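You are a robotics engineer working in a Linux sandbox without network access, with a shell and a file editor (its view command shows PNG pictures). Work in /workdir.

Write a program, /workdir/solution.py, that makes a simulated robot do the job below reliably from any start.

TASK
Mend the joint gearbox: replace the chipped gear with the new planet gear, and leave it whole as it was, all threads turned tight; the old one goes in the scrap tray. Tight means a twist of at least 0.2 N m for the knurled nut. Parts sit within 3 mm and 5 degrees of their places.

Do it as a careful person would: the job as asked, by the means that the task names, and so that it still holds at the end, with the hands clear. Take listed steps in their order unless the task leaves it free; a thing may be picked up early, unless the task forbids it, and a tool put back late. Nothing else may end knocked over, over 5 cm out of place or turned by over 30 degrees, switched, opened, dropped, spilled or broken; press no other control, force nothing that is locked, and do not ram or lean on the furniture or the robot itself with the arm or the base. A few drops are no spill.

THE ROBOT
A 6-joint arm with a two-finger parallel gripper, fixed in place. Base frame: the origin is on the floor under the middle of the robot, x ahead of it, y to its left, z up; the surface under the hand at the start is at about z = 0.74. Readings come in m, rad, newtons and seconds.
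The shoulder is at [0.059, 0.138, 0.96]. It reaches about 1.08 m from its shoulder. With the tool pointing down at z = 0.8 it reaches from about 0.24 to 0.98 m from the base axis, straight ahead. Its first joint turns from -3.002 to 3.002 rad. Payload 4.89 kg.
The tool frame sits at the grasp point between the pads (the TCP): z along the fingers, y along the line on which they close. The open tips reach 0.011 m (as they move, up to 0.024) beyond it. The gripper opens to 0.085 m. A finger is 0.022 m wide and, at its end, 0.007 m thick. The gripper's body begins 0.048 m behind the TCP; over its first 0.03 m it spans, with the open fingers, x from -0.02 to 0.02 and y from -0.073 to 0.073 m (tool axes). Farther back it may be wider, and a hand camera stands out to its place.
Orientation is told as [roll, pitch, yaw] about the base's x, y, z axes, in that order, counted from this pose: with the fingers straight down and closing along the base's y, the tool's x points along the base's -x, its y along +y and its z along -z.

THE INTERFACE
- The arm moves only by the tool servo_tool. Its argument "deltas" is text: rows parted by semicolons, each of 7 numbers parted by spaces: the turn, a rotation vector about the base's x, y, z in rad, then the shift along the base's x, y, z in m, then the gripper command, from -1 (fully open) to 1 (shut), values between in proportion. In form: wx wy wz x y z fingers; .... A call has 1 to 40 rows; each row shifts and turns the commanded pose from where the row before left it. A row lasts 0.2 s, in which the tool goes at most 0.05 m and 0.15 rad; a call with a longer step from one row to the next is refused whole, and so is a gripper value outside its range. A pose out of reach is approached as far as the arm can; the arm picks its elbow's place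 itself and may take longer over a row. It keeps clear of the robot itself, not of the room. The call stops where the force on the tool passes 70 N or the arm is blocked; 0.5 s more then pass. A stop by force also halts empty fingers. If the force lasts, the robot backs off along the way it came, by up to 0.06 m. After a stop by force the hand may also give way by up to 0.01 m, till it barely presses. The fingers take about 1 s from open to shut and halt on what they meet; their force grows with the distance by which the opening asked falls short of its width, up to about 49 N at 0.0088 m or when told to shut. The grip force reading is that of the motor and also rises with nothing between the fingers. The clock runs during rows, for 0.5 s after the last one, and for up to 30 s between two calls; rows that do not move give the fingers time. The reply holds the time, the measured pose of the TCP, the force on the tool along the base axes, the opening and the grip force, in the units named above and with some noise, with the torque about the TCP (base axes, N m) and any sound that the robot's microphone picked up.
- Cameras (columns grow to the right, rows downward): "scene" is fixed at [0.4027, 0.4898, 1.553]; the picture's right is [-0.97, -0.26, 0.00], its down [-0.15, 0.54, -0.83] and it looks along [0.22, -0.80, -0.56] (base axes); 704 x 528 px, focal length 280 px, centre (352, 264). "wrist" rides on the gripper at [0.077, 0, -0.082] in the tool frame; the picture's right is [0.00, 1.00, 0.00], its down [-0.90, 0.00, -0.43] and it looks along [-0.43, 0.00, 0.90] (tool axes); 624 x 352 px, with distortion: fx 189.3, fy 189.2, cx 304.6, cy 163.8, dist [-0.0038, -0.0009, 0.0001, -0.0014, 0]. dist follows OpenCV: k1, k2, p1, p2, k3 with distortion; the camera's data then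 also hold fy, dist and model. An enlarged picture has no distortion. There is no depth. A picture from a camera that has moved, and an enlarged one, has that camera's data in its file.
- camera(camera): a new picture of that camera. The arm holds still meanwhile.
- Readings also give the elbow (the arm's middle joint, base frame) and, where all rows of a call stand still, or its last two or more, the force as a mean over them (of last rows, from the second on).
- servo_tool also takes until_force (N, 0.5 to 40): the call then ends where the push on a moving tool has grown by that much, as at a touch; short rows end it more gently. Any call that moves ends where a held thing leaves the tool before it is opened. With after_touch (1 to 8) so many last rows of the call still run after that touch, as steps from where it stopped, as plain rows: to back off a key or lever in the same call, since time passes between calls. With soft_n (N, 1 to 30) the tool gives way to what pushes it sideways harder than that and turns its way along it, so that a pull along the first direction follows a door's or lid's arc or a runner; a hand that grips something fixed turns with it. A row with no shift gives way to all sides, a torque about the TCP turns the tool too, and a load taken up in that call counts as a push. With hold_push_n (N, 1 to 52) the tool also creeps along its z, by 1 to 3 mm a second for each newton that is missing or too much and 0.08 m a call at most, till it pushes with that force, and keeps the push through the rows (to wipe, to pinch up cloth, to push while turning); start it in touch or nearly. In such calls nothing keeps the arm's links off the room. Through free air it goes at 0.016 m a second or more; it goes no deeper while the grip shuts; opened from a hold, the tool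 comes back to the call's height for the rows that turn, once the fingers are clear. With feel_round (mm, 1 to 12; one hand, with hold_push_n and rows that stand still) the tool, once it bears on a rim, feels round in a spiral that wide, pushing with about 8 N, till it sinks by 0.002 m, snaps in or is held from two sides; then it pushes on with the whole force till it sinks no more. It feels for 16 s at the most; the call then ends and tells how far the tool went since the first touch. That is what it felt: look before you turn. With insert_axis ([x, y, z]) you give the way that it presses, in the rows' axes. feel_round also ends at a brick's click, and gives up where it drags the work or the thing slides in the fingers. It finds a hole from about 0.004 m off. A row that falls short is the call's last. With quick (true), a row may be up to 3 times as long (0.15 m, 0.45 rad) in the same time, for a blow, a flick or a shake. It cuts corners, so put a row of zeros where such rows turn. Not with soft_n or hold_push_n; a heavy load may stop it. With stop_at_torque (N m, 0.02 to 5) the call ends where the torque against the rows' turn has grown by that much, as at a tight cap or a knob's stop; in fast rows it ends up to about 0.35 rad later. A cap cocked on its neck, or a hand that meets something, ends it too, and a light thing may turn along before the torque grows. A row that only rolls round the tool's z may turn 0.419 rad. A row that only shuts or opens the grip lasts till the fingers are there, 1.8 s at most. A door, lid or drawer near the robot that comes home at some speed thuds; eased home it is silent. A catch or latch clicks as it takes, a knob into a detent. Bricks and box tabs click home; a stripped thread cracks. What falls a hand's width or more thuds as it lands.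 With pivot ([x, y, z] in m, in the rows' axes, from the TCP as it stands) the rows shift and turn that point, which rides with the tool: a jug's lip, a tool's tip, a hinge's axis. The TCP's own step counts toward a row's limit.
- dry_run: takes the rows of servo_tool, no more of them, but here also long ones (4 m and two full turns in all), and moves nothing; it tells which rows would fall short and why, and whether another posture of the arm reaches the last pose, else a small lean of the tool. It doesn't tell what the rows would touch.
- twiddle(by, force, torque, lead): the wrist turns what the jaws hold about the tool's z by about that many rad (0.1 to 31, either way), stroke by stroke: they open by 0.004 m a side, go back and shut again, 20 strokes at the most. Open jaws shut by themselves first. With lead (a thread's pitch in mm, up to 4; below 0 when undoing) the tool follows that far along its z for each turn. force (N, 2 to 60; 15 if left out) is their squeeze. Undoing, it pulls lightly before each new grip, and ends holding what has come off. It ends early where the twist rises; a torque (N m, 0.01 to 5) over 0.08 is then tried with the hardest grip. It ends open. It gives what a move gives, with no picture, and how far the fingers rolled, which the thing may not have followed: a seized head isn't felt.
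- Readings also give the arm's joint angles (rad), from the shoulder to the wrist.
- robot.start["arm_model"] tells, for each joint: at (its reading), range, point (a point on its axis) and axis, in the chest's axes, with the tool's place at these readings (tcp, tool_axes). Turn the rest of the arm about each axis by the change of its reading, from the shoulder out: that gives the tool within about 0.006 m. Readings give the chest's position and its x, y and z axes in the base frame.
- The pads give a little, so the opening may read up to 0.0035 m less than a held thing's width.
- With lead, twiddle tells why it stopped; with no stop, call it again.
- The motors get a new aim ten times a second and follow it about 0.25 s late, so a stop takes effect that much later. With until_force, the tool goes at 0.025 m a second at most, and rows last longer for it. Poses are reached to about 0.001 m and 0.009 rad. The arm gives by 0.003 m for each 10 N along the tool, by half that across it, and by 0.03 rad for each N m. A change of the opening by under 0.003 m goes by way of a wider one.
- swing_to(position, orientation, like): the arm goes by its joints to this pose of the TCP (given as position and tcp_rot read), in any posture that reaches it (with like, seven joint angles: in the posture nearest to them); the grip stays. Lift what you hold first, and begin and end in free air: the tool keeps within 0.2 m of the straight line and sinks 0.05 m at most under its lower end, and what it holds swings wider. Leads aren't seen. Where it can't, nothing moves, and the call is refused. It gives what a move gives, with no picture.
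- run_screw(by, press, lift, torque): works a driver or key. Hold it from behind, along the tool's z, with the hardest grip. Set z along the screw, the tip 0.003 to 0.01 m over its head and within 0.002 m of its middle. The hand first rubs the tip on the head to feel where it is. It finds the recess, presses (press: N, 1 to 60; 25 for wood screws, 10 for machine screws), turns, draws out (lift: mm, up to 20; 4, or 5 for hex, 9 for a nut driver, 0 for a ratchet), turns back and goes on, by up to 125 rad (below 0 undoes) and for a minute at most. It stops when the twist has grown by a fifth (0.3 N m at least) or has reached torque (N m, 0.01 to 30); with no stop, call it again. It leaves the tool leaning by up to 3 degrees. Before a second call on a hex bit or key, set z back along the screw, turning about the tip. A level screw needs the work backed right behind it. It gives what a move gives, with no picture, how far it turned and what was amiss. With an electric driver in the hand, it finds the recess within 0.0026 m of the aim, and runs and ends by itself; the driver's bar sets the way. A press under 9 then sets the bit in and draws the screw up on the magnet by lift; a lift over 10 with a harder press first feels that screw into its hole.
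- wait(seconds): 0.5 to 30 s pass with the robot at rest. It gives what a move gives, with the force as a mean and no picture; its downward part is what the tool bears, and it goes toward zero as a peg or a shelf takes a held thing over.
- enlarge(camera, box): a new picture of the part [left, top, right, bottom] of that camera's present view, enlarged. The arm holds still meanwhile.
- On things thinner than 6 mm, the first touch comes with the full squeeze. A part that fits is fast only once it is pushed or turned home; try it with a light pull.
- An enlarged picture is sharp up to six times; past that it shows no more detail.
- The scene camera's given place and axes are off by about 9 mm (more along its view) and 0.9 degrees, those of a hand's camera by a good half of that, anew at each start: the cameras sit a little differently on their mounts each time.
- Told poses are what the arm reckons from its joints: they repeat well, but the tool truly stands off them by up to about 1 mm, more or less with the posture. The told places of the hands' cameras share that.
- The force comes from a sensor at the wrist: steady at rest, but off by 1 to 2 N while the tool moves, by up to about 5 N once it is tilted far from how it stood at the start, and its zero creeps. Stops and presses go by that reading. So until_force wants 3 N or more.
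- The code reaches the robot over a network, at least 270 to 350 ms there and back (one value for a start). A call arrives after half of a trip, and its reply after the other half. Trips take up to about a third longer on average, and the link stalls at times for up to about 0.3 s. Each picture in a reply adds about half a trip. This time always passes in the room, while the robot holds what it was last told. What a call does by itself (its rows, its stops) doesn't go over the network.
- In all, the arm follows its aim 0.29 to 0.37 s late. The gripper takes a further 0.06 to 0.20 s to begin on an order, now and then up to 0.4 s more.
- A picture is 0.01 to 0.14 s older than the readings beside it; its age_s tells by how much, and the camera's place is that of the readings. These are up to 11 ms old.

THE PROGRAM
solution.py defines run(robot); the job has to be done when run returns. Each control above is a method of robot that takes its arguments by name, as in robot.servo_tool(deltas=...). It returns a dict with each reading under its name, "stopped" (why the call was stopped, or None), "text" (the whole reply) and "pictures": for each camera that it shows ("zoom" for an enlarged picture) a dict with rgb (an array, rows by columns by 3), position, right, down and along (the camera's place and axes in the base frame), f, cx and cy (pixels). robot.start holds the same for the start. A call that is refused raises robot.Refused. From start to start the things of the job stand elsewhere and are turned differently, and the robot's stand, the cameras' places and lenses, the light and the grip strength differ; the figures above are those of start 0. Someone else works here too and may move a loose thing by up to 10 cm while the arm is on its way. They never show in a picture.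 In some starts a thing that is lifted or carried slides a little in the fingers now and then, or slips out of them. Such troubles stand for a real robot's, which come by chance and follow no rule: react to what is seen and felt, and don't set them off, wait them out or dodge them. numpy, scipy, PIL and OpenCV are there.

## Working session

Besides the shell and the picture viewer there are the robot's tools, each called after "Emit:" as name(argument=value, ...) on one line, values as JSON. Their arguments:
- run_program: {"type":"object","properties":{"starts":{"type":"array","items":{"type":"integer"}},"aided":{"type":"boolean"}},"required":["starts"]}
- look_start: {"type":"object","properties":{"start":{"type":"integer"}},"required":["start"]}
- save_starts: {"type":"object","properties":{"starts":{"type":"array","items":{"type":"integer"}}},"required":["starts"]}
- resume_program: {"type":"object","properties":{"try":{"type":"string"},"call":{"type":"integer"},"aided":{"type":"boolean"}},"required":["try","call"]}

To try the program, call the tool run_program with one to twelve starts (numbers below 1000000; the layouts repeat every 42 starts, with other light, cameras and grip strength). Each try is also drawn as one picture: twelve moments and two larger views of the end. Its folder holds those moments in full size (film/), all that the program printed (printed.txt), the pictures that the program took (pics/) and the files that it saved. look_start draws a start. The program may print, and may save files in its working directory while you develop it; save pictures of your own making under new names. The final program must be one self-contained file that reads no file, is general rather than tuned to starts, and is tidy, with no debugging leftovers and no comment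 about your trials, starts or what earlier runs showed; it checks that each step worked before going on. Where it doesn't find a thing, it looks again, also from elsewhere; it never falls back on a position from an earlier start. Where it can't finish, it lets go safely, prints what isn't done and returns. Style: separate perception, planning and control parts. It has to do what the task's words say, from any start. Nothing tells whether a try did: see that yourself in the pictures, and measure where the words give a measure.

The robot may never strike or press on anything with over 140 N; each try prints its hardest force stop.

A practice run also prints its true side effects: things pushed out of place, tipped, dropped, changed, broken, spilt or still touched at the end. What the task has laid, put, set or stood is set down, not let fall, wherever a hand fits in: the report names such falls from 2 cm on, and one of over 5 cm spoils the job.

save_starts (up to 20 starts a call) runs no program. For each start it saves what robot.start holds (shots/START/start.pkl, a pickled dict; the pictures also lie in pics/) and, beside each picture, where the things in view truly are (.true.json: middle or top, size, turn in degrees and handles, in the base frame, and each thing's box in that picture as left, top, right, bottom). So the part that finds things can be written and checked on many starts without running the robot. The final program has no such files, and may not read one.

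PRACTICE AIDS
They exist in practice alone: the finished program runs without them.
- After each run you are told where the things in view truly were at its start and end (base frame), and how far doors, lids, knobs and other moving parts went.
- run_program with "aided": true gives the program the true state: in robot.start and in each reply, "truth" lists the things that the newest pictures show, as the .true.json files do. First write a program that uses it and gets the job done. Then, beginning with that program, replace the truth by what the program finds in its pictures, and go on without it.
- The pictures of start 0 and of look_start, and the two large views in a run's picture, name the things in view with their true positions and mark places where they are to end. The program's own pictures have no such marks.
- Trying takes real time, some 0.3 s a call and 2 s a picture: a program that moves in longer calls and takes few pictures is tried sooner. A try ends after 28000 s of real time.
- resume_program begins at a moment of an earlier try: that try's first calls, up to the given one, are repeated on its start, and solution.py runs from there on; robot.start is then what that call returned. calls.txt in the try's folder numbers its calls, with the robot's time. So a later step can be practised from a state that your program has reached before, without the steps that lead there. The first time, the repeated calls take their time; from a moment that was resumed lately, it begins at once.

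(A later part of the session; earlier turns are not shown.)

```bash
cd /workdir && wc -l src/* && cat build.sh && cat tail_dev.py && cat src/a_geom.py
```

```text
  279 src/a_geom.py
  202 src/b_fit.py
  142 src/c_find.py
  257 src/d_plan.py
  186 src/e_ctrl.py
  484 src/f_job.py
 1550 total
#!/bin/sh
cd /workdir; cat src/[a-z]_*.py > solution.py; [ "$1" = clean ] || cat ${1:-tail_dev.py} >> solution.py
python3 -c "import solution" && wc -l solution.py


# ---- development logging
import pickle, sys, time
np.set_printoptions(precision=1, suppress=True, linewidth=200)
_STD=('time:','position:','tcp_rot:','contact_force:','torque:','opening:','grasp_force:','joint angles','elbow','chest','joints allow','mean force')
_S=dict(n=0,call=0,truth=None,job=None,faults=0,rng=None,hit={})
_FAULT=0.22
_MAXF=5
import builtins
_TR=[]
def print(*a,**k):
    if not _TR: _TR.append(open('trace.txt','w'))
    k.pop('flush',None); builtins.print(*a,file=_TR[0],flush=True)
    if str(a[0]).startswith(('The ','Stopped','FAULT')): builtins.print(' '.join(map(str,a))[:90],flush=True)
def _ps(p): return '%s y%.1f t%s'%(p.p*1000,np.degrees(p.yaw),np.degrees(p.R[:2,2]))+(' TILT%.0f'%np.degrees(p.tilt) if p.tilt>0.1 else '')
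def _who():
    f=sys._getframe(2); n=[]
    while f and len(n)<4:
        if f.f_code.co_name not in('send','call','move','<lambda>','run','_run','<listcomp>','<genexpr>','look_at','g','servo_tool'): n.append(f.f_code.co_name)
        f=f.f_back
    return '<'.join(n[:3])
class _Robot:
    def __init__(s,r):
        s.r=r; s.start=r.start; s.Refused=r.Refused
        _S['rng']=np.random.default_rng(int(np.asarray(r.start['pictures']['wrist']['rgb']).sum())%100003)
    def servo_tool(s,**k):
        job,rng=_S['job'],_S['rng']
        rows=k['deltas'].split(';')
        if _FAULT and job and job.load and job.arm.held_width and len(k)==1 and len(rows)>2 and _S['faults']<_MAXF and _who().startswith(('travel','rise','pick_up')) and _S['hit'].get(id(job.load),0)<1 and rng.random()<_FAULT*(0.5 if job.load.shape is NUT else 1.3):
            _S['faults']+=1; _S['hit'][id(job.load)]=1
            n=rng.integers(1,len(rows)); g=1-2*(job.arm.opening+0.012)/WIDE_OPEN
            print('FAULT: dropping',job.load.shape.name,'at row',n,'of',len(rows))
            s._servo(deltas=';'.join(rows[:n]+[' '.join(r.split()[:6]+['%.3f'%g]) for r in rows[n:n+2]]+['0 0 0 0 0 0 %.3f'%g]))
            r=dict(s._servo(deltas='0 0 0 0 0 0 1')); r['stopped']='it left the tool'
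            return r
        return s._servo(**k)
    def _servo(s,**k):
        _S['call']+=1
        r=s.r.servo_tool(**k)
        print('#%d'%_S['call'],'t%.0f'%r['time'],_who(),np.array(r['position'])*1000,np.degrees(r['tcp_rot']),'F',np.array(r['contact_force']),'Tz',r['torque'][2],'o%.1f/%.0f'%(r['opening']*1000,r['grasp_force']),'|'.join(l[:110] for l in r['text'].split('\n') if not l.startswith(_STD)),flush=True)
        return r
    def enlarge(s,**k):
        _S['call']+=1
        r=s.r.enlarge(**k); _S['truth']=r.get('truth'); return r
    def __getattr__(s,n): return getattr(s.r,n)
_look=Eyes.look
def _look2(self,*a,**k):
    v=_look(self,*a,**k); _S['n']+=1; v.n=_S['n']
    pickle.dump(dict(tag=_who(),pic=v.picture,r={k:x for k,x in self.arm.reading.items() if k not in('pictures','truth')},truth=_S['truth'],c=self.mount_error,call=_S['call'],bench=_S['job'].bench and (_S['job'].bench.gearbox.p,_S['job'].bench.gearbox.R)),open('log%03d.pkl'%_S['n'],'wb'))
    return v
Eyes.look=_look2
def _wrapfit(f):
    def g(view,shape,guess,*a,**k):
        t0=time.process_time()
        r=f(view,shape,guess,*a,**k); t=''
        c=[x for x in _S['truth'] or [] if x['name']==shape.name and 'centre' in x]
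        if c:
            x=min(c,key=lambda x:np.linalg.norm(np.array(x['centre'])-r.pose.p)); t='TRUE %s z%s y%s t%s'%(np.array(x['centre'][:2])*1000,x['foot_top_z'][0],x['yaw'],x['tilt'])
        many=isinstance(view,list)
        print('   L%d'%getattr(view[0] if many else view,'n',0),f.__name__,shape.name,_ps(r.pose),'S%.2f'%r.support,'d',(r.pose.p-(guess[0] if many else guess.p))*1000,t,'cpu%.0f'%(time.process_time()-t0) if many else '',flush=True)
        return r
    return g
fit_standing=_wrapfit(fit_standing); fit_held=_wrapfit(fit_held); fit_fallen=_wrapfit(fit_fallen)
_cal=calibrate_mount
def calibrate_mount(*a):
    r=_cal(*a); print('CAL',r and (r[0]*1000,r[1].p*1000)); return r
_lp=places_on_table
def places_on_table(b,p,v,**k):
    r=_lp(b,p,v,**k); print('   L%d places'%v.n,p.shape.name,[(x*1000).round().tolist() for x in r[:6]]); return r
_init=Job.__init__
def _init2(self,robot): _init(self,robot); _S['job']=self
Job.__init__=_init2
_run=run
def run(robot): _run(_Robot(robot))
"""Mends the joint gearbox: swaps its chipped planet gear for the new one and closes it again.

The file has five parts: geometry, perception, planning, control, and the job that uses them.
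Lengths are in metres and angles in radians, in the robot's base frame unless said otherwise.
"""
from dataclasses import dataclass, field
from functools import lru_cache
from itertools import product

import cv2
import numpy as np
from scipy.ndimage import map_coordinates
from scipy.optimize import least_squares
from scipy.spatial.transform import Rotation

# ======================================================================================
# Geometry: poses, and the shapes of the parts and of the hand
# ======================================================================================

MM = 0.001
UP = np.array([0.0, 0.0, 1.0])
THIRD = 2 * np.pi / 3
TOOL_DOWN = np.diag([-1.0, 1.0, -1.0])


def turn(vector):
    return Rotation.from_rotvec(vector).as_matrix()


def turn_between(start, end):
    """The rotation vector that takes one set of axes to another."""
    return Rotation.from_matrix(end @ start.T).as_rotvec()


def wrap(angle, period=2 * np.pi):
    return (angle + period / 2) % period - period / 2


def heading(angle):
    return np.array([np.cos(angle), np.sin(angle), 0.0])


def bearing(vector):
    return np.arctan2(vector[1], vector[0])


def unit(vector):
    return vector / np.linalg.norm(vector)


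def flat_distance(a, b):
    return np.hypot(a[0] - b[0], a[1] - b[1])


def at_height(point, z):
    return np.array([point[0], point[1], z])


@dataclass
class Pose:
    """A place and a set of axes. A part's place is the middle of its underside."""
    p: np.ndarray
    R: np.ndarray

    @staticmethod
    def upright(p, yaw=0.0):
        return Pose(np.array(p, float), turn(UP * yaw))

    @staticmethod
    def tool(p, yaw=0.0, pitch=0.0):
        return Pose(np.array(p, float), turn(UP * yaw) @ turn([0, pitch, 0]) @ TOOL_DOWN)

    def __matmul__(self, other):
        return Pose(self.p + self.R @ other.p, self.R @ other.R)

    def inverse(self):
        return Pose(-self.R.T @ self.p, self.R.T)

    def apply(self, points):
        return np.asarray(points) @ self.R.T + self.p

    def shifted(self, shift):
        return Pose(self.p + shift, self.R)

    @property
    def yaw(self):
        return np.arctan2(self.R[1, 0] - self.R[0, 1], self.R[0, 0] + self.R[1, 1])

    @property
    def tool_yaw(self):
        return np.arctan2(-self.R[0, 1], self.R[1, 1])

    @property
    def tilt(self):
        return np.arccos(np.clip(self.R[2, 2], -1, 1))


def poses_between(start, goal, spin, count):
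    """Even steps from one pose to another, the last included, that turn by `spin` about the vertical."""
    lean = turn_between(turn(UP * spin) @ start.R, goal.R)
    return [Pose(start.p + share * (goal.p - start.p), turn(share * lean) @ turn(UP * share * spin) @ start.R)
            for share in np.arange(1, count + 1) / count]


def circle(radius, z, count=48, centre=(0, 0)):
    angles = np.arange(count) * 2 * np.pi / count
    return np.c_[centre[0] + radius * np.cos(angles), centre[1] + radius * np.sin(angles),
                 np.full(count, z)] * MM


def lathe(*profile, count=48):
    """The corners of a round solid, from (radius, height) pairs in mm."""
    return np.vstack([circle(radius, z, count) for radius, z in profile])


def mirrored(*corners):
    """Corners given in mm, with their mirror images across the x-z plane."""
    corners = np.array(corners, float) * MM
    return np.vstack([corners, corners * [1, -1, 1]])


def around(points, count):
    return [points @ turn(UP * 2 * np.pi * k / count).T for k in range(count)]


def slab(plan, bottom, top):
    """The corners of a plate, from one half of its plan in mm."""
    return mirrored(*[(x, y, z) for x, y in plan for z in (bottom, top)])


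def filled(solids):
    """Points all through some convex solids."""
    shares = np.linspace(0, 1, 9)[:, None, None]
    clouds = []
    for solid in solids:
        corners = solid[::1 + len(solid) // 24]
        first, second = np.triu_indices(len(corners), 1)
        clouds.append((corners[first] * shares + corners[second] * (1 - shares)).reshape(-1, 3))
    return np.unique(np.round(np.vstack(clouds) / MM), axis=0) * MM


@dataclass
class Mark:
    """A line on a part's face. Its channel is higher on its left (sign 1), lower (-1) or either (0)."""
    points: np.ndarray
    channel: str
    sign: int
    side: int       # 1 on top, -1 underneath


def hole(radius, z, channel, sign, centre=(0, 0)):
    points, side = circle(radius, z, 40, centre), 1 if z > 0 else -1
    return Mark(np.vstack([points, points[:1]])[::side], channel, sign, side)


@dataclass(eq=False)
class Shape:
    """A kind of part: convex solids whose outline shows in a channel, and how it is gripped."""
    name: str
    colour: str
    channel: str
    sign: int                   # 1 if it is higher in that channel than what lies round it, -1 if lower, else 0
    solids: list
    rims: list = field(default_factory=list)    # like solids, but hollow, so that they hide nothing
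    marks: list = field(default_factory=list)
    period: float = 0.0         # the turn after which it looks the same
    grip_width: float = 0.0
    grip_height: float = 0.0    # of the finger tips over its underside
    mesh_depth: float = 0.0     # over this last stretch of its way home it has to be turned right too
    waist: tuple = None         # the height and width at which a small part is gripped when it has toppled
    thread: float = 0.0         # this last stretch of its way home is screwed
    sure_fit: float = 0.5       # the support above which a fit is no chance likeness

    def __post_init__(self):
        self.bulk = self.solids + self.rims
        corners = np.vstack(self.bulk)
        self.radius = np.hypot(corners[:, 0], corners[:, 1]).max()
        self.height = corners[:, 2].max()
        self.cloud = filled(self.bulk)

    def middle(self, pose):
        return pose.apply(UP * self.height / 2)

    def resting(self, axes, place):
        """The pose in which it lies on a place, turned in a given way."""
        p = place - axes @ UP * self.height / 2
        return Pose(at_height(p, place[2] - (self.cloud @ axes[2]).min()), axes)


def gear_shape(name, colour, channel):
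    flank = [(14, 2), (16.5, 2.3), (18, 2.1), (19.6, 1.3), (20.9, 0.35)]
    tooth = np.vstack([slab(flank, 0, 7.5), mirrored((14, 0.8, 8.8), (19, 0.5, 8.8))])
    body = [lathe((15, 0), (15, 8), (14.2, 8.8)), lathe((7.4, 8.8), (7.4, 21.7), (6.6, 22.5))]
    marks = [hole(3.3, 21.1, 'light', -1), hole(3.3, 0, 'light', -1)]
    return Shape(name, colour, channel, 1, body + around(tooth, 12), marks=marks, period=np.pi / 6,
                 grip_width=0.015, grip_height=0.012, mesh_depth=0.014, waist=(0.004, 0.0405))


def ring_shape():
    hub = lathe((13.8, 26), (13.8, 65), (13, 66))
    spokes = around(slab([(10, 5.5), (48, 5.5)], 26, 31.8), 3)
    rim = lathe((62.5, 0), (63.8, 1.5), (63.8, 31), (63, 31.8), count=72)
    return Shape('ring gear', 'orange', 'orange', 1, [hub, *spokes], rims=[rim], marks=[hole(4.3, 65, 'light', -1)],
                 period=THIRD, grip_width=0.028, grip_height=0.04, mesh_depth=0.016)


def cover_shape():
    arm = slab([(15, 14), (82, 11), (85, 10.3), (87.4, 8.5), (89, 5.8), (89.5, 3)], 0, 7.7)
    marks = [hole(3.6, 8, 'light', 0, 79 * heading(k * THIRD)) for k in range(3)]
    marks += [hole(14.8, 22.6, 'light', 0), hole(23.6, 22.6, 'light', 0)]
    return Shape('bearing cover', 'any', 'light', 0, [lathe((24, 0), (24, 22.2)), *around(arm, 3)], marks=marks,
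                 period=THIRD, grip_width=0.048, grip_height=0.011, mesh_depth=0.025)


def nut_shape():
    ribs = around(slab([(11.5, 1.5), (12.9, 0.2)], 7, 15), 18)
    body = [lathe((11.9, 6), (11.9, 16)), lathe((7.5, 0), (7.5, 6))]
    marks = [hole(3.3, 16, 'light', -1), hole(3.3, 0, 'light', -1)]
    return Shape('knurled nut', 'dark', 'light', -1, body + ribs, marks=marks, period=np.pi / 9,
                 grip_width=0.0255, grip_height=0.003, waist=(0.011, 0.0255), thread=0.006, sure_fit=0.65)


def tray_shape():
    end = mirrored(*[(55 + radius * np.cos(angle), 45 + radius * np.sin(angle), z)
                     for radius, z in ((3.5, 0), (10, 28)) for angle in np.linspace(0, np.pi / 2, 4)])
    return Shape('scrap tray', 'red', 'orange', 1, [np.vstack(around(end, 2))], period=np.pi)


NEW_GEAR = gear_shape('planet gear', 'blue', 'blue')
OLD_GEAR = gear_shape('chipped gear', 'brown', 'orange')
RING = ring_shape()
COVER = cover_shape()
NUT = nut_shape()
TRAY = tray_shape()
RING_HUB = Shape('ring hub', 'orange', 'pale', -1, [lathe((14, 57), (14, 65), (13.2, 66)), lathe((15, 56.9), (15, 57))],
                 marks=RING.marks)     # as it shows in the cover's bore

# The gearbox, in its own frame: on the table under its shaft, with x towards a stud.
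PLATE_RADIUS = 0.088
PLATE_LEVEL = 0.058
COVER_LEVEL = 0.092
NUT_LEVEL = 0.100
STUDS = [0.079 * heading(k * THIRD) + UP * NUT_LEVEL for k in range(3)]
PINS = [0.036 * heading(np.pi + k * THIRD) + UP * PLATE_LEVEL for k in range(3)]
HOUSING = [slab([(-76, 76), (76, 76)], 0, 12), lathe((88, 0), (88, 58)), lathe((21, 58), (21, 68)),
           lathe((8, 58), (8, 81)), lathe((4, 58), (4, 115)),
           *around(lathe((8, 58), (8, 92)) + [0.079, 0, 0], 3), *around(lathe((3, 92), (3, 112)) + [0.079, 0, 0], 3),
           *around(lathe((3, 58), (3, 80)) - [0.036, 0, 0], 3)]
PERCHES = (PLATE_LEVEL, 0.078, 0.098)     # the levels at which something that falls on it may come to rest
THREAD_PITCH = 0.001
TRAY_FLOOR = 0.004
TRAY_INSIDE = (0.055, 0.045)

TABLE_LEVEL = 0.74
REACH = 1.0
WIDE_OPEN = 0.085


def tip_reach(opening):
    """How far the finger tips stand out beyond the TCP."""
    return np.interp(opening, [0, 0.015, 0.026, 0.04, 0.06, 0.085], [0.0237, 0.024, 0.0238, 0.0226, 0.0191, 0.0106])


def finger_solids(opening):
    """The fingers and the palm as convex solids in the tool's frame."""
    y, z = opening / 2 / MM, tip_reach(opening) / MM
    pad = [(x, y + dy, z + dz) for x, dz in ((-8, 0), (8, 0), (-11, -4), (11, -4), (-11, -39), (11, -39)) for dy in (0, 7)]
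    back = [(x, y + dy, z + dz) for x in (-7.5, 7.5) for dy, dz in ((7, -6), (12, -8), (17, -30), (7, -30))]
    link = [(x, yy, zz) for x in (-15, 15)
            for yy, zz in ((y, z - 38), (y + 16, z - 32), (min(y + 40, 70), z - 58), (5, -60), (55, -70))]
    solids = [np.array(s) * MM * [1, side, 1] for s in (pad, back, link) for side in (1, -1)]
    return solids + [slab([(-28, 38), (28, 38)], -70, -50)]


@lru_cache(maxsize=64)
def hand_cloud(opening):
    """Points all through the hand and its camera, in the tool's frame."""
    wrist, camera = lathe((42, -78), (42, -260), count=12), slab([(40, 40), (105, 40)], -125, -68)
    return filled(finger_solids(opening) + [wrist, camera])
```

```bash
cd /workdir && cat src/b_fit.py src/c_find.py
```

```text
# ======================================================================================
# Perception: pictures in, poses out
# ======================================================================================

class View:
    """A picture with its camera, corrected for the way the camera really sits on its mount."""

    def __init__(self, picture, mount_error=np.zeros(6), tool=None, opening=0.0):
        self.picture, self.tool, self.opening = picture, tool, opening
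        self.rgb = np.asarray(picture['rgb'], np.float32)
        self.size = np.array(self.rgb.shape[1::-1])
        self.f = picture['f']
        self.centre = np.array([picture['cx'], picture['cy']]) - 0.5
        self.camera = self.camera_for(mount_error)
        self._channels = {}
        self._hand_mask = None

    def camera_for(self, mount_error):
        axes = np.stack([self.picture[key] for key in ('right', 'down', 'along')], 1)
        return Pose(np.array(self.picture['position']), axes) @ Pose(mount_error[:3], turn(mount_error[3:]))

    def project(self, points, camera=None):
        camera = camera or self.camera
        local = (points - camera.p) @ camera.R
        return self.centre + self.f * local[..., :2] / np.maximum(local[..., 2:], 0.005)

    def cast(self, pixels, z):
        """Where the pixels' rays meet the level z."""
        flat = (np.asarray(pixels, float) - self.centre) / self.f
        rays = np.concatenate([flat, np.ones_like(flat[..., :1])], -1) @ self.camera.R.T
        return self.camera.p + rays * (z - self.camera.p[2]) / np.minimum(rays[..., 2:], -0.02)

    def pixels_per_metre(self, point):
        return self.f / max((point - self.camera.p) @ self.camera.R[:, 2], 0.02)

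    def contains(self, pixels, margin=2):
        return np.all((pixels > margin) & (pixels < self.size - 1 - margin), -1)

    def draw(self, solids, mask=None):
        """Fills in the outlines of convex solids."""
        mask = np.zeros(self.size[::-1], np.uint8) if mask is None else mask
        for solid in solids:
            corners = np.round(np.clip(self.project(solid), -2e4, 2e4) * 16).astype(np.int32)
            cv2.fillConvexPoly(mask, cv2.convexHull(corners), 1, shift=4)
        return mask

    @property
    def hand_mask(self):
        if self._hand_mask is None:
            solids = [] if self.tool is None else [self.tool.apply(s) for s in finger_solids(self.opening)]
            self._hand_mask = cv2.dilate(self.draw(solids), np.ones((7, 7), np.uint8))
        return self._hand_mask

    def channel(self, name, blur=0.8):
        """One of 'light', 'pale', 'orange' and 'blue', scaled so that a clear edge is a step of 0.2 or more."""
        if (name, blur) not in self._channels:
            red, green, blue = cv2.split(cv2.GaussianBlur(self.rgb, (0, 0), blur))
            total = red + green + blue
            if name in ('light', 'pale'):
                level = total if name == 'light' else np.minimum(red, blue)
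                image = np.log(level + 0.25 * np.percentile(level[::4, ::4], 90) + 1)
            else:
                image = (red - blue) / (cv2.GaussianBlur(total, (0, 0), 4 * blur + 2) + 40) * (1.5 if name == 'orange' else -1.5)
            self._channels[name, blur] = image
        return self._channels[name, blur]

    def sample(self, image, pixels):
        return map_coordinates(image, [pixels[..., 1], pixels[..., 0]], order=1, mode='nearest')

    def covered(self, mask, pixels):
        index = np.clip(np.round(pixels).astype(int), 0, self.size - 1)
        return mask[index[..., 1], index[..., 0]] > 0


@dataclass
class Edges:
    """Points along a part's visible edges, in its own frame, with their normals in one picture."""
    points: np.ndarray
    normals: np.ndarray
    channels: np.ndarray
    signs: np.ndarray


def spaced_along(view, pose, line, spacing):
    """Evenly spaced points on a line of a part, their pixels, and the normals to its right in the picture."""
    pixels = view.project(pose.apply(line))
    steps = np.diff(pixels, axis=0)
    lengths = np.linalg.norm(steps, axis=1) + 1e-9
    ends = np.cumsum(lengths)
    along = np.arange(spacing / 2, min(ends[-1], 1e4), spacing)
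    index = np.searchsorted(ends, along)
    share = (1 - (ends[index] - along) / lengths[index])[:, None]
    points = line[index] * (1 - share) + line[index + 1] * share
    normals = steps[index][:, ::-1] * [-1, 1] / lengths[index, None]
    return points, view.project(pose.apply(points)), normals


def visible_edges(view, shape, pose, hidden_by=(), spacing=4.0):
    """The part's outline and marks, less what the hand or the given solids may hide."""
    own = view.draw([pose.apply(solid) for solid in shape.solids])
    hidden = view.draw(hidden_by, view.hand_mask.copy())
    found = []

    def keep(points, pixels, normals, shown, channel, sign):
        shown = shown & view.contains(pixels) & ~view.covered(hidden, pixels)
        count = shown.sum()
        found.append((points[shown], normals[shown], np.full(count, channel, object), np.full(count, sign)))

    for solid in shape.bulk:
        corners = view.project(pose.apply(solid)).astype(np.float32)
        hull = cv2.convexHull(corners, clockwise=True, returnPoints=False)[:, 0]
        points, pixels, normals = spaced_along(view, pose, solid[np.r_[hull, hull[0]]], spacing)
        keep(points, pixels, normals, ~view.covered(own, pixels + 2.5 * normals), shape.channel, shape.sign)
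    for mark in shape.marks:
        towards_camera = view.camera.p - pose.apply(mark.points[0])
        if mark.side * unit(towards_camera) @ pose.R[:, 2] > 0.3:
            points, pixels, normals = spaced_along(view, pose, mark.points, spacing)
            keep(points, pixels, normals, np.ones(len(points), bool), mark.channel, mark.sign)
    return Edges(*[np.concatenate(column) for column in zip(*found)])


def contrast(view, edges, pixels, gap, blur):
    """The step across each edge, positive where it is as the part's model has it."""
    steps = np.zeros(pixels.shape[:-1])
    for name in set(edges.channels):
        chosen = edges.channels == name
        image, here, offset = view.channel(name, blur), pixels[..., chosen, :], gap * edges.normals[chosen]
        steps[..., chosen] = view.sample(image, here - offset) - view.sample(image, here + offset)
    return np.where(edges.signs == 0, np.abs(steps), steps * edges.signs)


def search_poses(view, shape, seeds, reach, hidden_by=(), axes=np.eye(3)[:2]):
    """The seed poses, each slid by up to `reach` along two axes to where it fits best; the best first."""
    step = max(3.0 / view.pixels_per_metre(seeds[0].p), reach / 14)
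    gap = step * view.pixels_per_metre(seeds[0].p)
    line = np.arange(-round(reach / step), round(reach / step) + 1) * step
    shifts = np.stack(np.meshgrid(line, line), -1).reshape(-1, 2) @ axes
    scored = [(-np.inf, seeds[0])]
    for seed in seeds:
        edges = visible_edges(view, shape, seed, hidden_by, spacing=8.0)
        if len(edges.points) >= 12:
            pixels = view.project(seed.apply(edges.points) + shifts[:, None])
            steps = contrast(view, edges, pixels, gap, round(gap / 2)) * ~view.covered(view.hand_mask, pixels)
            scores = np.clip(steps, -0.1, 0.25).mean(1)
            scored.append((scores.max(), seed.shifted(shifts[scores.argmax()])))
    return [pose for _, pose in sorted(scored, key=lambda entry: -entry[0])]


@dataclass
class Fit:
    pose: Pose
    support: float      # the share of the part's expected edges that the picture shows


def nearest_edges(view, edges, pose, window):
    """For each edge point: the pixel of the picture's edge next to it, and that edge's step."""
    pixels = view.project(pose.apply(edges.points))
    offsets = np.arange(-window, window + 0.25, 0.5)
    steps = contrast(view, edges, pixels + offsets[:, None, None] * edges.normals, 1.0, 0.8)
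    best = np.clip(np.argmax(steps * np.exp(-0.5 * (offsets / window) ** 2)[:, None], 0), 1, len(offsets) - 2)
    before, peak, after = (steps[best + k, np.arange(len(best))] for k in (-1, 0, 1))
    between = np.clip(0.5 * (after - before) / np.maximum(2 * peak - before - after, 1e-4), -1, 1)
    return pixels + (offsets[best] + 0.5 * between)[:, None] * edges.normals, peak


def refine_pose(views, shape, pose, leeway, hidden_by=(), frame=np.eye(3)):
    """Pulls a pose onto the edges in some pictures.

    `leeway` tells how far it may be off along and about the axes of `frame`; 0 holds it fast.
    """
    start, leeway = pose, np.asarray(leeway, float)
    free = np.flatnonzero(leeway)

    def posed(values):
        change = np.zeros(6)
        change[free] = values * leeway[free]
        axes = turn(frame @ change[3:]) @ start.R
        return Pose(shape.middle(start) + frame @ change[:3] - axes @ UP * shape.height / 2, axes)

    def misses(values):
        trial = posed(values)
        return np.concatenate([np.sum((view.project(trial.apply(edges.points)) - targets) * edges.normals, 1)
                               for view, edges, targets in zip(views, outlines, all_targets)])

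    values = np.zeros(len(free))
    for window in (9, 7, 5, 4, 3, 3):
        outlines = [visible_edges(view, shape, pose, hidden_by) for view in views]
        if min(len(edges.points) for edges in outlines) < 20:
            return Fit(pose, 0.0)
        all_targets, steps = zip(*[nearest_edges(view, edges, pose, window) for view, edges in zip(views, outlines)])
        steps = np.concatenate(steps)
        for _ in range(3):
            miss = misses(values)
            slopes = np.stack([(misses(values + 1e-3 * nudge) - miss) / 1e-3 for nudge in np.eye(len(free))], 1)
            weights = 0.1 * np.clip(steps / 0.08, 0, 1) / (1 + (miss / (0.35 * window)) ** 2) ** 2
            values = values - np.linalg.solve(slopes.T * weights @ slopes + np.eye(len(free)),
                                              slopes.T * weights @ miss + values)
        pose = posed(values)
    tolerance = max(1.5, 0.4 * MM * views[0].pixels_per_metre(pose.p))
    return Fit(pose, float(np.mean((np.abs(misses(values)) < tolerance) & (steps > 0.025))))


def yaw_seeds(shape, pose, spread):
    """The pose, turned about its own axis by steps that are fine enough for its teeth or arms."""
    step = min(shape.period / 5, 0.004 / shape.radius) or 1.0
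    count = int(min(spread, shape.period / 2) / step + 0.5)
    return [pose @ Pose.upright(np.zeros(3), k * step) for k in range(-count, count + 1)]


def best_fit(fits):
    return max(fits, key=lambda fit: fit.support)


def fit_standing(view, shape, guess, reach, spread, play=0.0005, hidden_by=()):
    """A part that stands upright within `reach` and `spread` of the guess, and within `play` of its level."""
    pose = search_poses(view, shape, yaw_seeds(shape, guess, spread), reach, hidden_by)[0]
    return refine_pose([view], shape, pose, [0.004, 0.004, play, 0, 0, 0.1 * bool(shape.period)], hidden_by)


def fit_held(view, shape, guess):
    """A part between the pads, which may have slid along them or swivelled between them."""
    axes = view.tool.R
    seeds = yaw_seeds(shape, guess, 0.002 / shape.radius)
    pose = search_poses(view, shape, seeds, 0.008, axes=axes.T[[0, 2]])[0]
    return refine_pose([view], shape, pose, [0.003, 0.001, 0.003, 0.005, 0.04, 0.06], frame=axes)


def attitudes(shape, yaw):
    """Sets of axes spread over the ways in which a part may lie: a small one may topple, a large one only lean."""
    step, steepest = (np.pi / 8, np.pi) if shape.waist else (0.25, 0.5)
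    count = round(shape.period * shape.radius / 0.004) if shape.waist else 12
    spins = [turn(UP * (yaw + wrap(k * shape.period / count, shape.period))) for k in range(count)]
    leans = [turn(heading(angle) * tilt) for tilt in np.arange(0, steepest + 0.01, step)
             for angle in np.linspace(0, 2 * np.pi, max(1, round(2 * np.pi * np.sin(tilt) / step)), endpoint=False)]
    return [lean @ spin for lean in leans for spin in spins]


def fit_fallen(views, shape, places, yaw, reach):
    """A part that lies in any way near one of some places, from two pictures taken from different sides."""
    leeway = [0.006] * 3 + [0.15] * 3
    seeds = [shape.resting(axes, place) for place in places for axes in attitudes(shape, yaw)]
    fits = []
    for first, second in (views, views[::-1]):
        for pose in search_poses(first, shape, seeds, reach)[:6]:
            pose = refine_pose([first], shape, pose, leeway).pose
            ray = unit(shape.middle(pose) - first.camera.p)
            pose = search_poses(second, shape, [pose], 0.02, axes=np.array([ray, 0 * ray]))[0]
            fits.append(refine_pose(views, shape, pose, leeway))
    return refine_pose(views, shape, best_fit(fits).pose, leeway)


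def calibrate_mount(views, hub):
    """The camera's error on its mount, and the pose of the ring's hub, from pictures of that hub."""
    leeway = np.array([0.005] * 3 + [0.012] * 3 + [0.01, 0.01, 0.004])
    values = np.zeros(9)
    marks = []
    for view in views:
        ray = hub.apply(UP * RING_HUB.height) - view.camera.p
        guesses = [hub.shifted(unit(ray) * depth) for depth in (-0.014, -0.005, 0.004, 0.012)]
        fit = best_fit(fit_standing(view, RING_HUB, guess, 0.016, 0, play=0.006) for guess in guesses)
        if fit.support > 0.6:
            edges = visible_edges(view, RING_HUB, fit.pose)
            targets, steps = nearest_edges(view, edges, fit.pose, 3)
            weights = np.clip(steps / 0.08, 0, 1) / (view.pixels_per_metre(fit.pose.p) * MM * np.sqrt(len(steps)))
            marks.append((view, edges, targets, weights))

    def misses(trial):
        error, pose = trial[:6] * leeway[:6], hub.shifted(trial[6:] * leeway[6:])
        return [np.sum((view.project(pose.apply(edges.points), view.camera_for(error)) - targets) * edges.normals, 1)
                * weights for view, edges, targets, weights in marks]

    for _ in range(3):
        values = least_squares(lambda trial: np.concatenate([*misses(trial), 0.1 * trial]), values).x
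        scatter = [np.linalg.norm(miss) * MM for miss in misses(values)]
        if len(marks) < 6 or max(scatter) < 0.4 * MM:
            break
        marks.pop(int(np.argmax(scatter)))
    if len(marks) < 5 or max(scatter) > 0.8 * MM:
        return None
    return values[:6] * leeway[:6], hub.shifted(values[6:] * leeway[6:])


def colour_mask(view, colour):
    """The pixels of one colour, judged against the colour of the table, or with 'any' all that shows edges."""
    rgb = cv2.GaussianBlur(view.rgb, (0, 0), 1.0) + 4
    clear = view.hand_mask == 0
    if colour == 'any':
        levels = np.log(rgb + 0.1 * np.median(rgb))
        slope = np.hypot(cv2.Sobel(levels, -1, 1, 0), cv2.Sobel(levels, -1, 0, 1)).max(-1) / 8
        edges = slope > max(0.022, 4 * np.median(slope[clear]))
        return cv2.morphologyEx((edges & clear).astype(np.uint8), cv2.MORPH_CLOSE, np.ones((5, 5), np.uint8))
    tint = np.median(rgb[clear] / rgb[clear].mean(-1, keepdims=True), 0)
    red, green, blue = cv2.split((rgb / tint).astype(np.float32))
    total = red + green + blue
    warmth, hue = (red - blue) / total, (green - blue) / np.maximum(red - blue, 1)
    if colour == 'dark':
        surround = cv2.medianBlur(np.clip(total / 3, 0, 255).astype(np.uint8), 41) * 3.0
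        mask = (total < 0.55 * surround) & (np.abs(warmth) < 0.15)
    else:
        mask = {'blue': warmth < -0.17,
                'red': (warmth > 0.25) & (hue < 0.13),
                'orange': (warmth > 0.28) & (hue > 0.15) & (hue < 0.46),
                'brown': (warmth > 0.15) & (hue > 0.46) & (hue < 0.8)}[colour]
    return cv2.morphologyEx((mask & clear).astype(np.uint8), cv2.MORPH_CLOSE, np.ones((3, 3), np.uint8))


def blobs(view, colour, level, known=()):
    """The outlines of the blobs of a colour, as they would lie on a level, less what the known solids cover."""
    mask = colour_mask(view, colour) * (cv2.dilate(view.draw(known), np.ones((3, 3), np.uint8)) == 0)
    outlines = cv2.findContours(mask, cv2.RETR_EXTERNAL, cv2.CHAIN_APPROX_NONE)[0]
    return [view.cast(outline[:, 0], level)[:, :2].astype(np.float32) for outline in outlines if len(outline) > 5]


def spots(view, shape, level, known=()):
    """Where blobs of a part's colour and about its size stand on a level."""
    circles = [cv2.minEnclosingCircle(blob) for blob in blobs(view, shape.colour, level + shape.height / 2, known)]
    return [at_height(middle, level) for middle, radius in circles if 0.5 < radius / shape.radius < 1.9]


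def gearbox_spot(view, table):
    """The middle of the largest cluster of orange, which the ring gear shows between the cover's arms."""
    patches = [(blob.mean(0), cv2.contourArea(blob)) for blob in blobs(view, RING.colour, table + COVER_LEVEL)]
    patches = [(middle, area) for middle, area in patches if np.linalg.norm(middle) < REACH]
    clusters = [[patch for patch in patches if flat_distance(patch[0], middle) < 0.11] for middle, _ in patches]
    middles, areas = zip(*max(clusters, key=lambda c: sum(area for _, area in c), default=[((0, 0), 0)]))
    return at_height(np.average(middles, 0, areas), table) if sum(areas) > 0.002 else None


def bare_table(view, centre, known):
    """Points on the table round a centre, and how far each is from anything else or from the table's edge."""
    cell = 0.004
    line = np.arange(-0.48, 0.481, cell)
    points = centre + np.stack([*np.meshgrid(line, line), np.zeros((len(line),) * 2)], -1)
    pixels = view.project(points)
    taken = view.draw(known, colour_mask(view, 'any') | view.hand_mask)
    bare = (view.contains(pixels) & ~view.covered(taken, pixels)).astype(np.uint8)
    bare = cv2.morphologyEx(np.pad(bare[1:-1, 1:-1], 1), cv2.MORPH_OPEN, np.ones((5, 5), np.uint8))
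    labels = cv2.connectedComponents(bare, connectivity=4)[1]
    near = (np.linalg.norm(points - centre, axis=-1) < 0.25) & (bare > 0)
    table = labels == np.bincount(labels[near], minlength=1).argmax()
    room = cv2.distanceTransform((table & (bare > 0)).astype(np.uint8), cv2.DIST_L2, 5) * cell
    return points.reshape(-1, 3), room.ravel()
```

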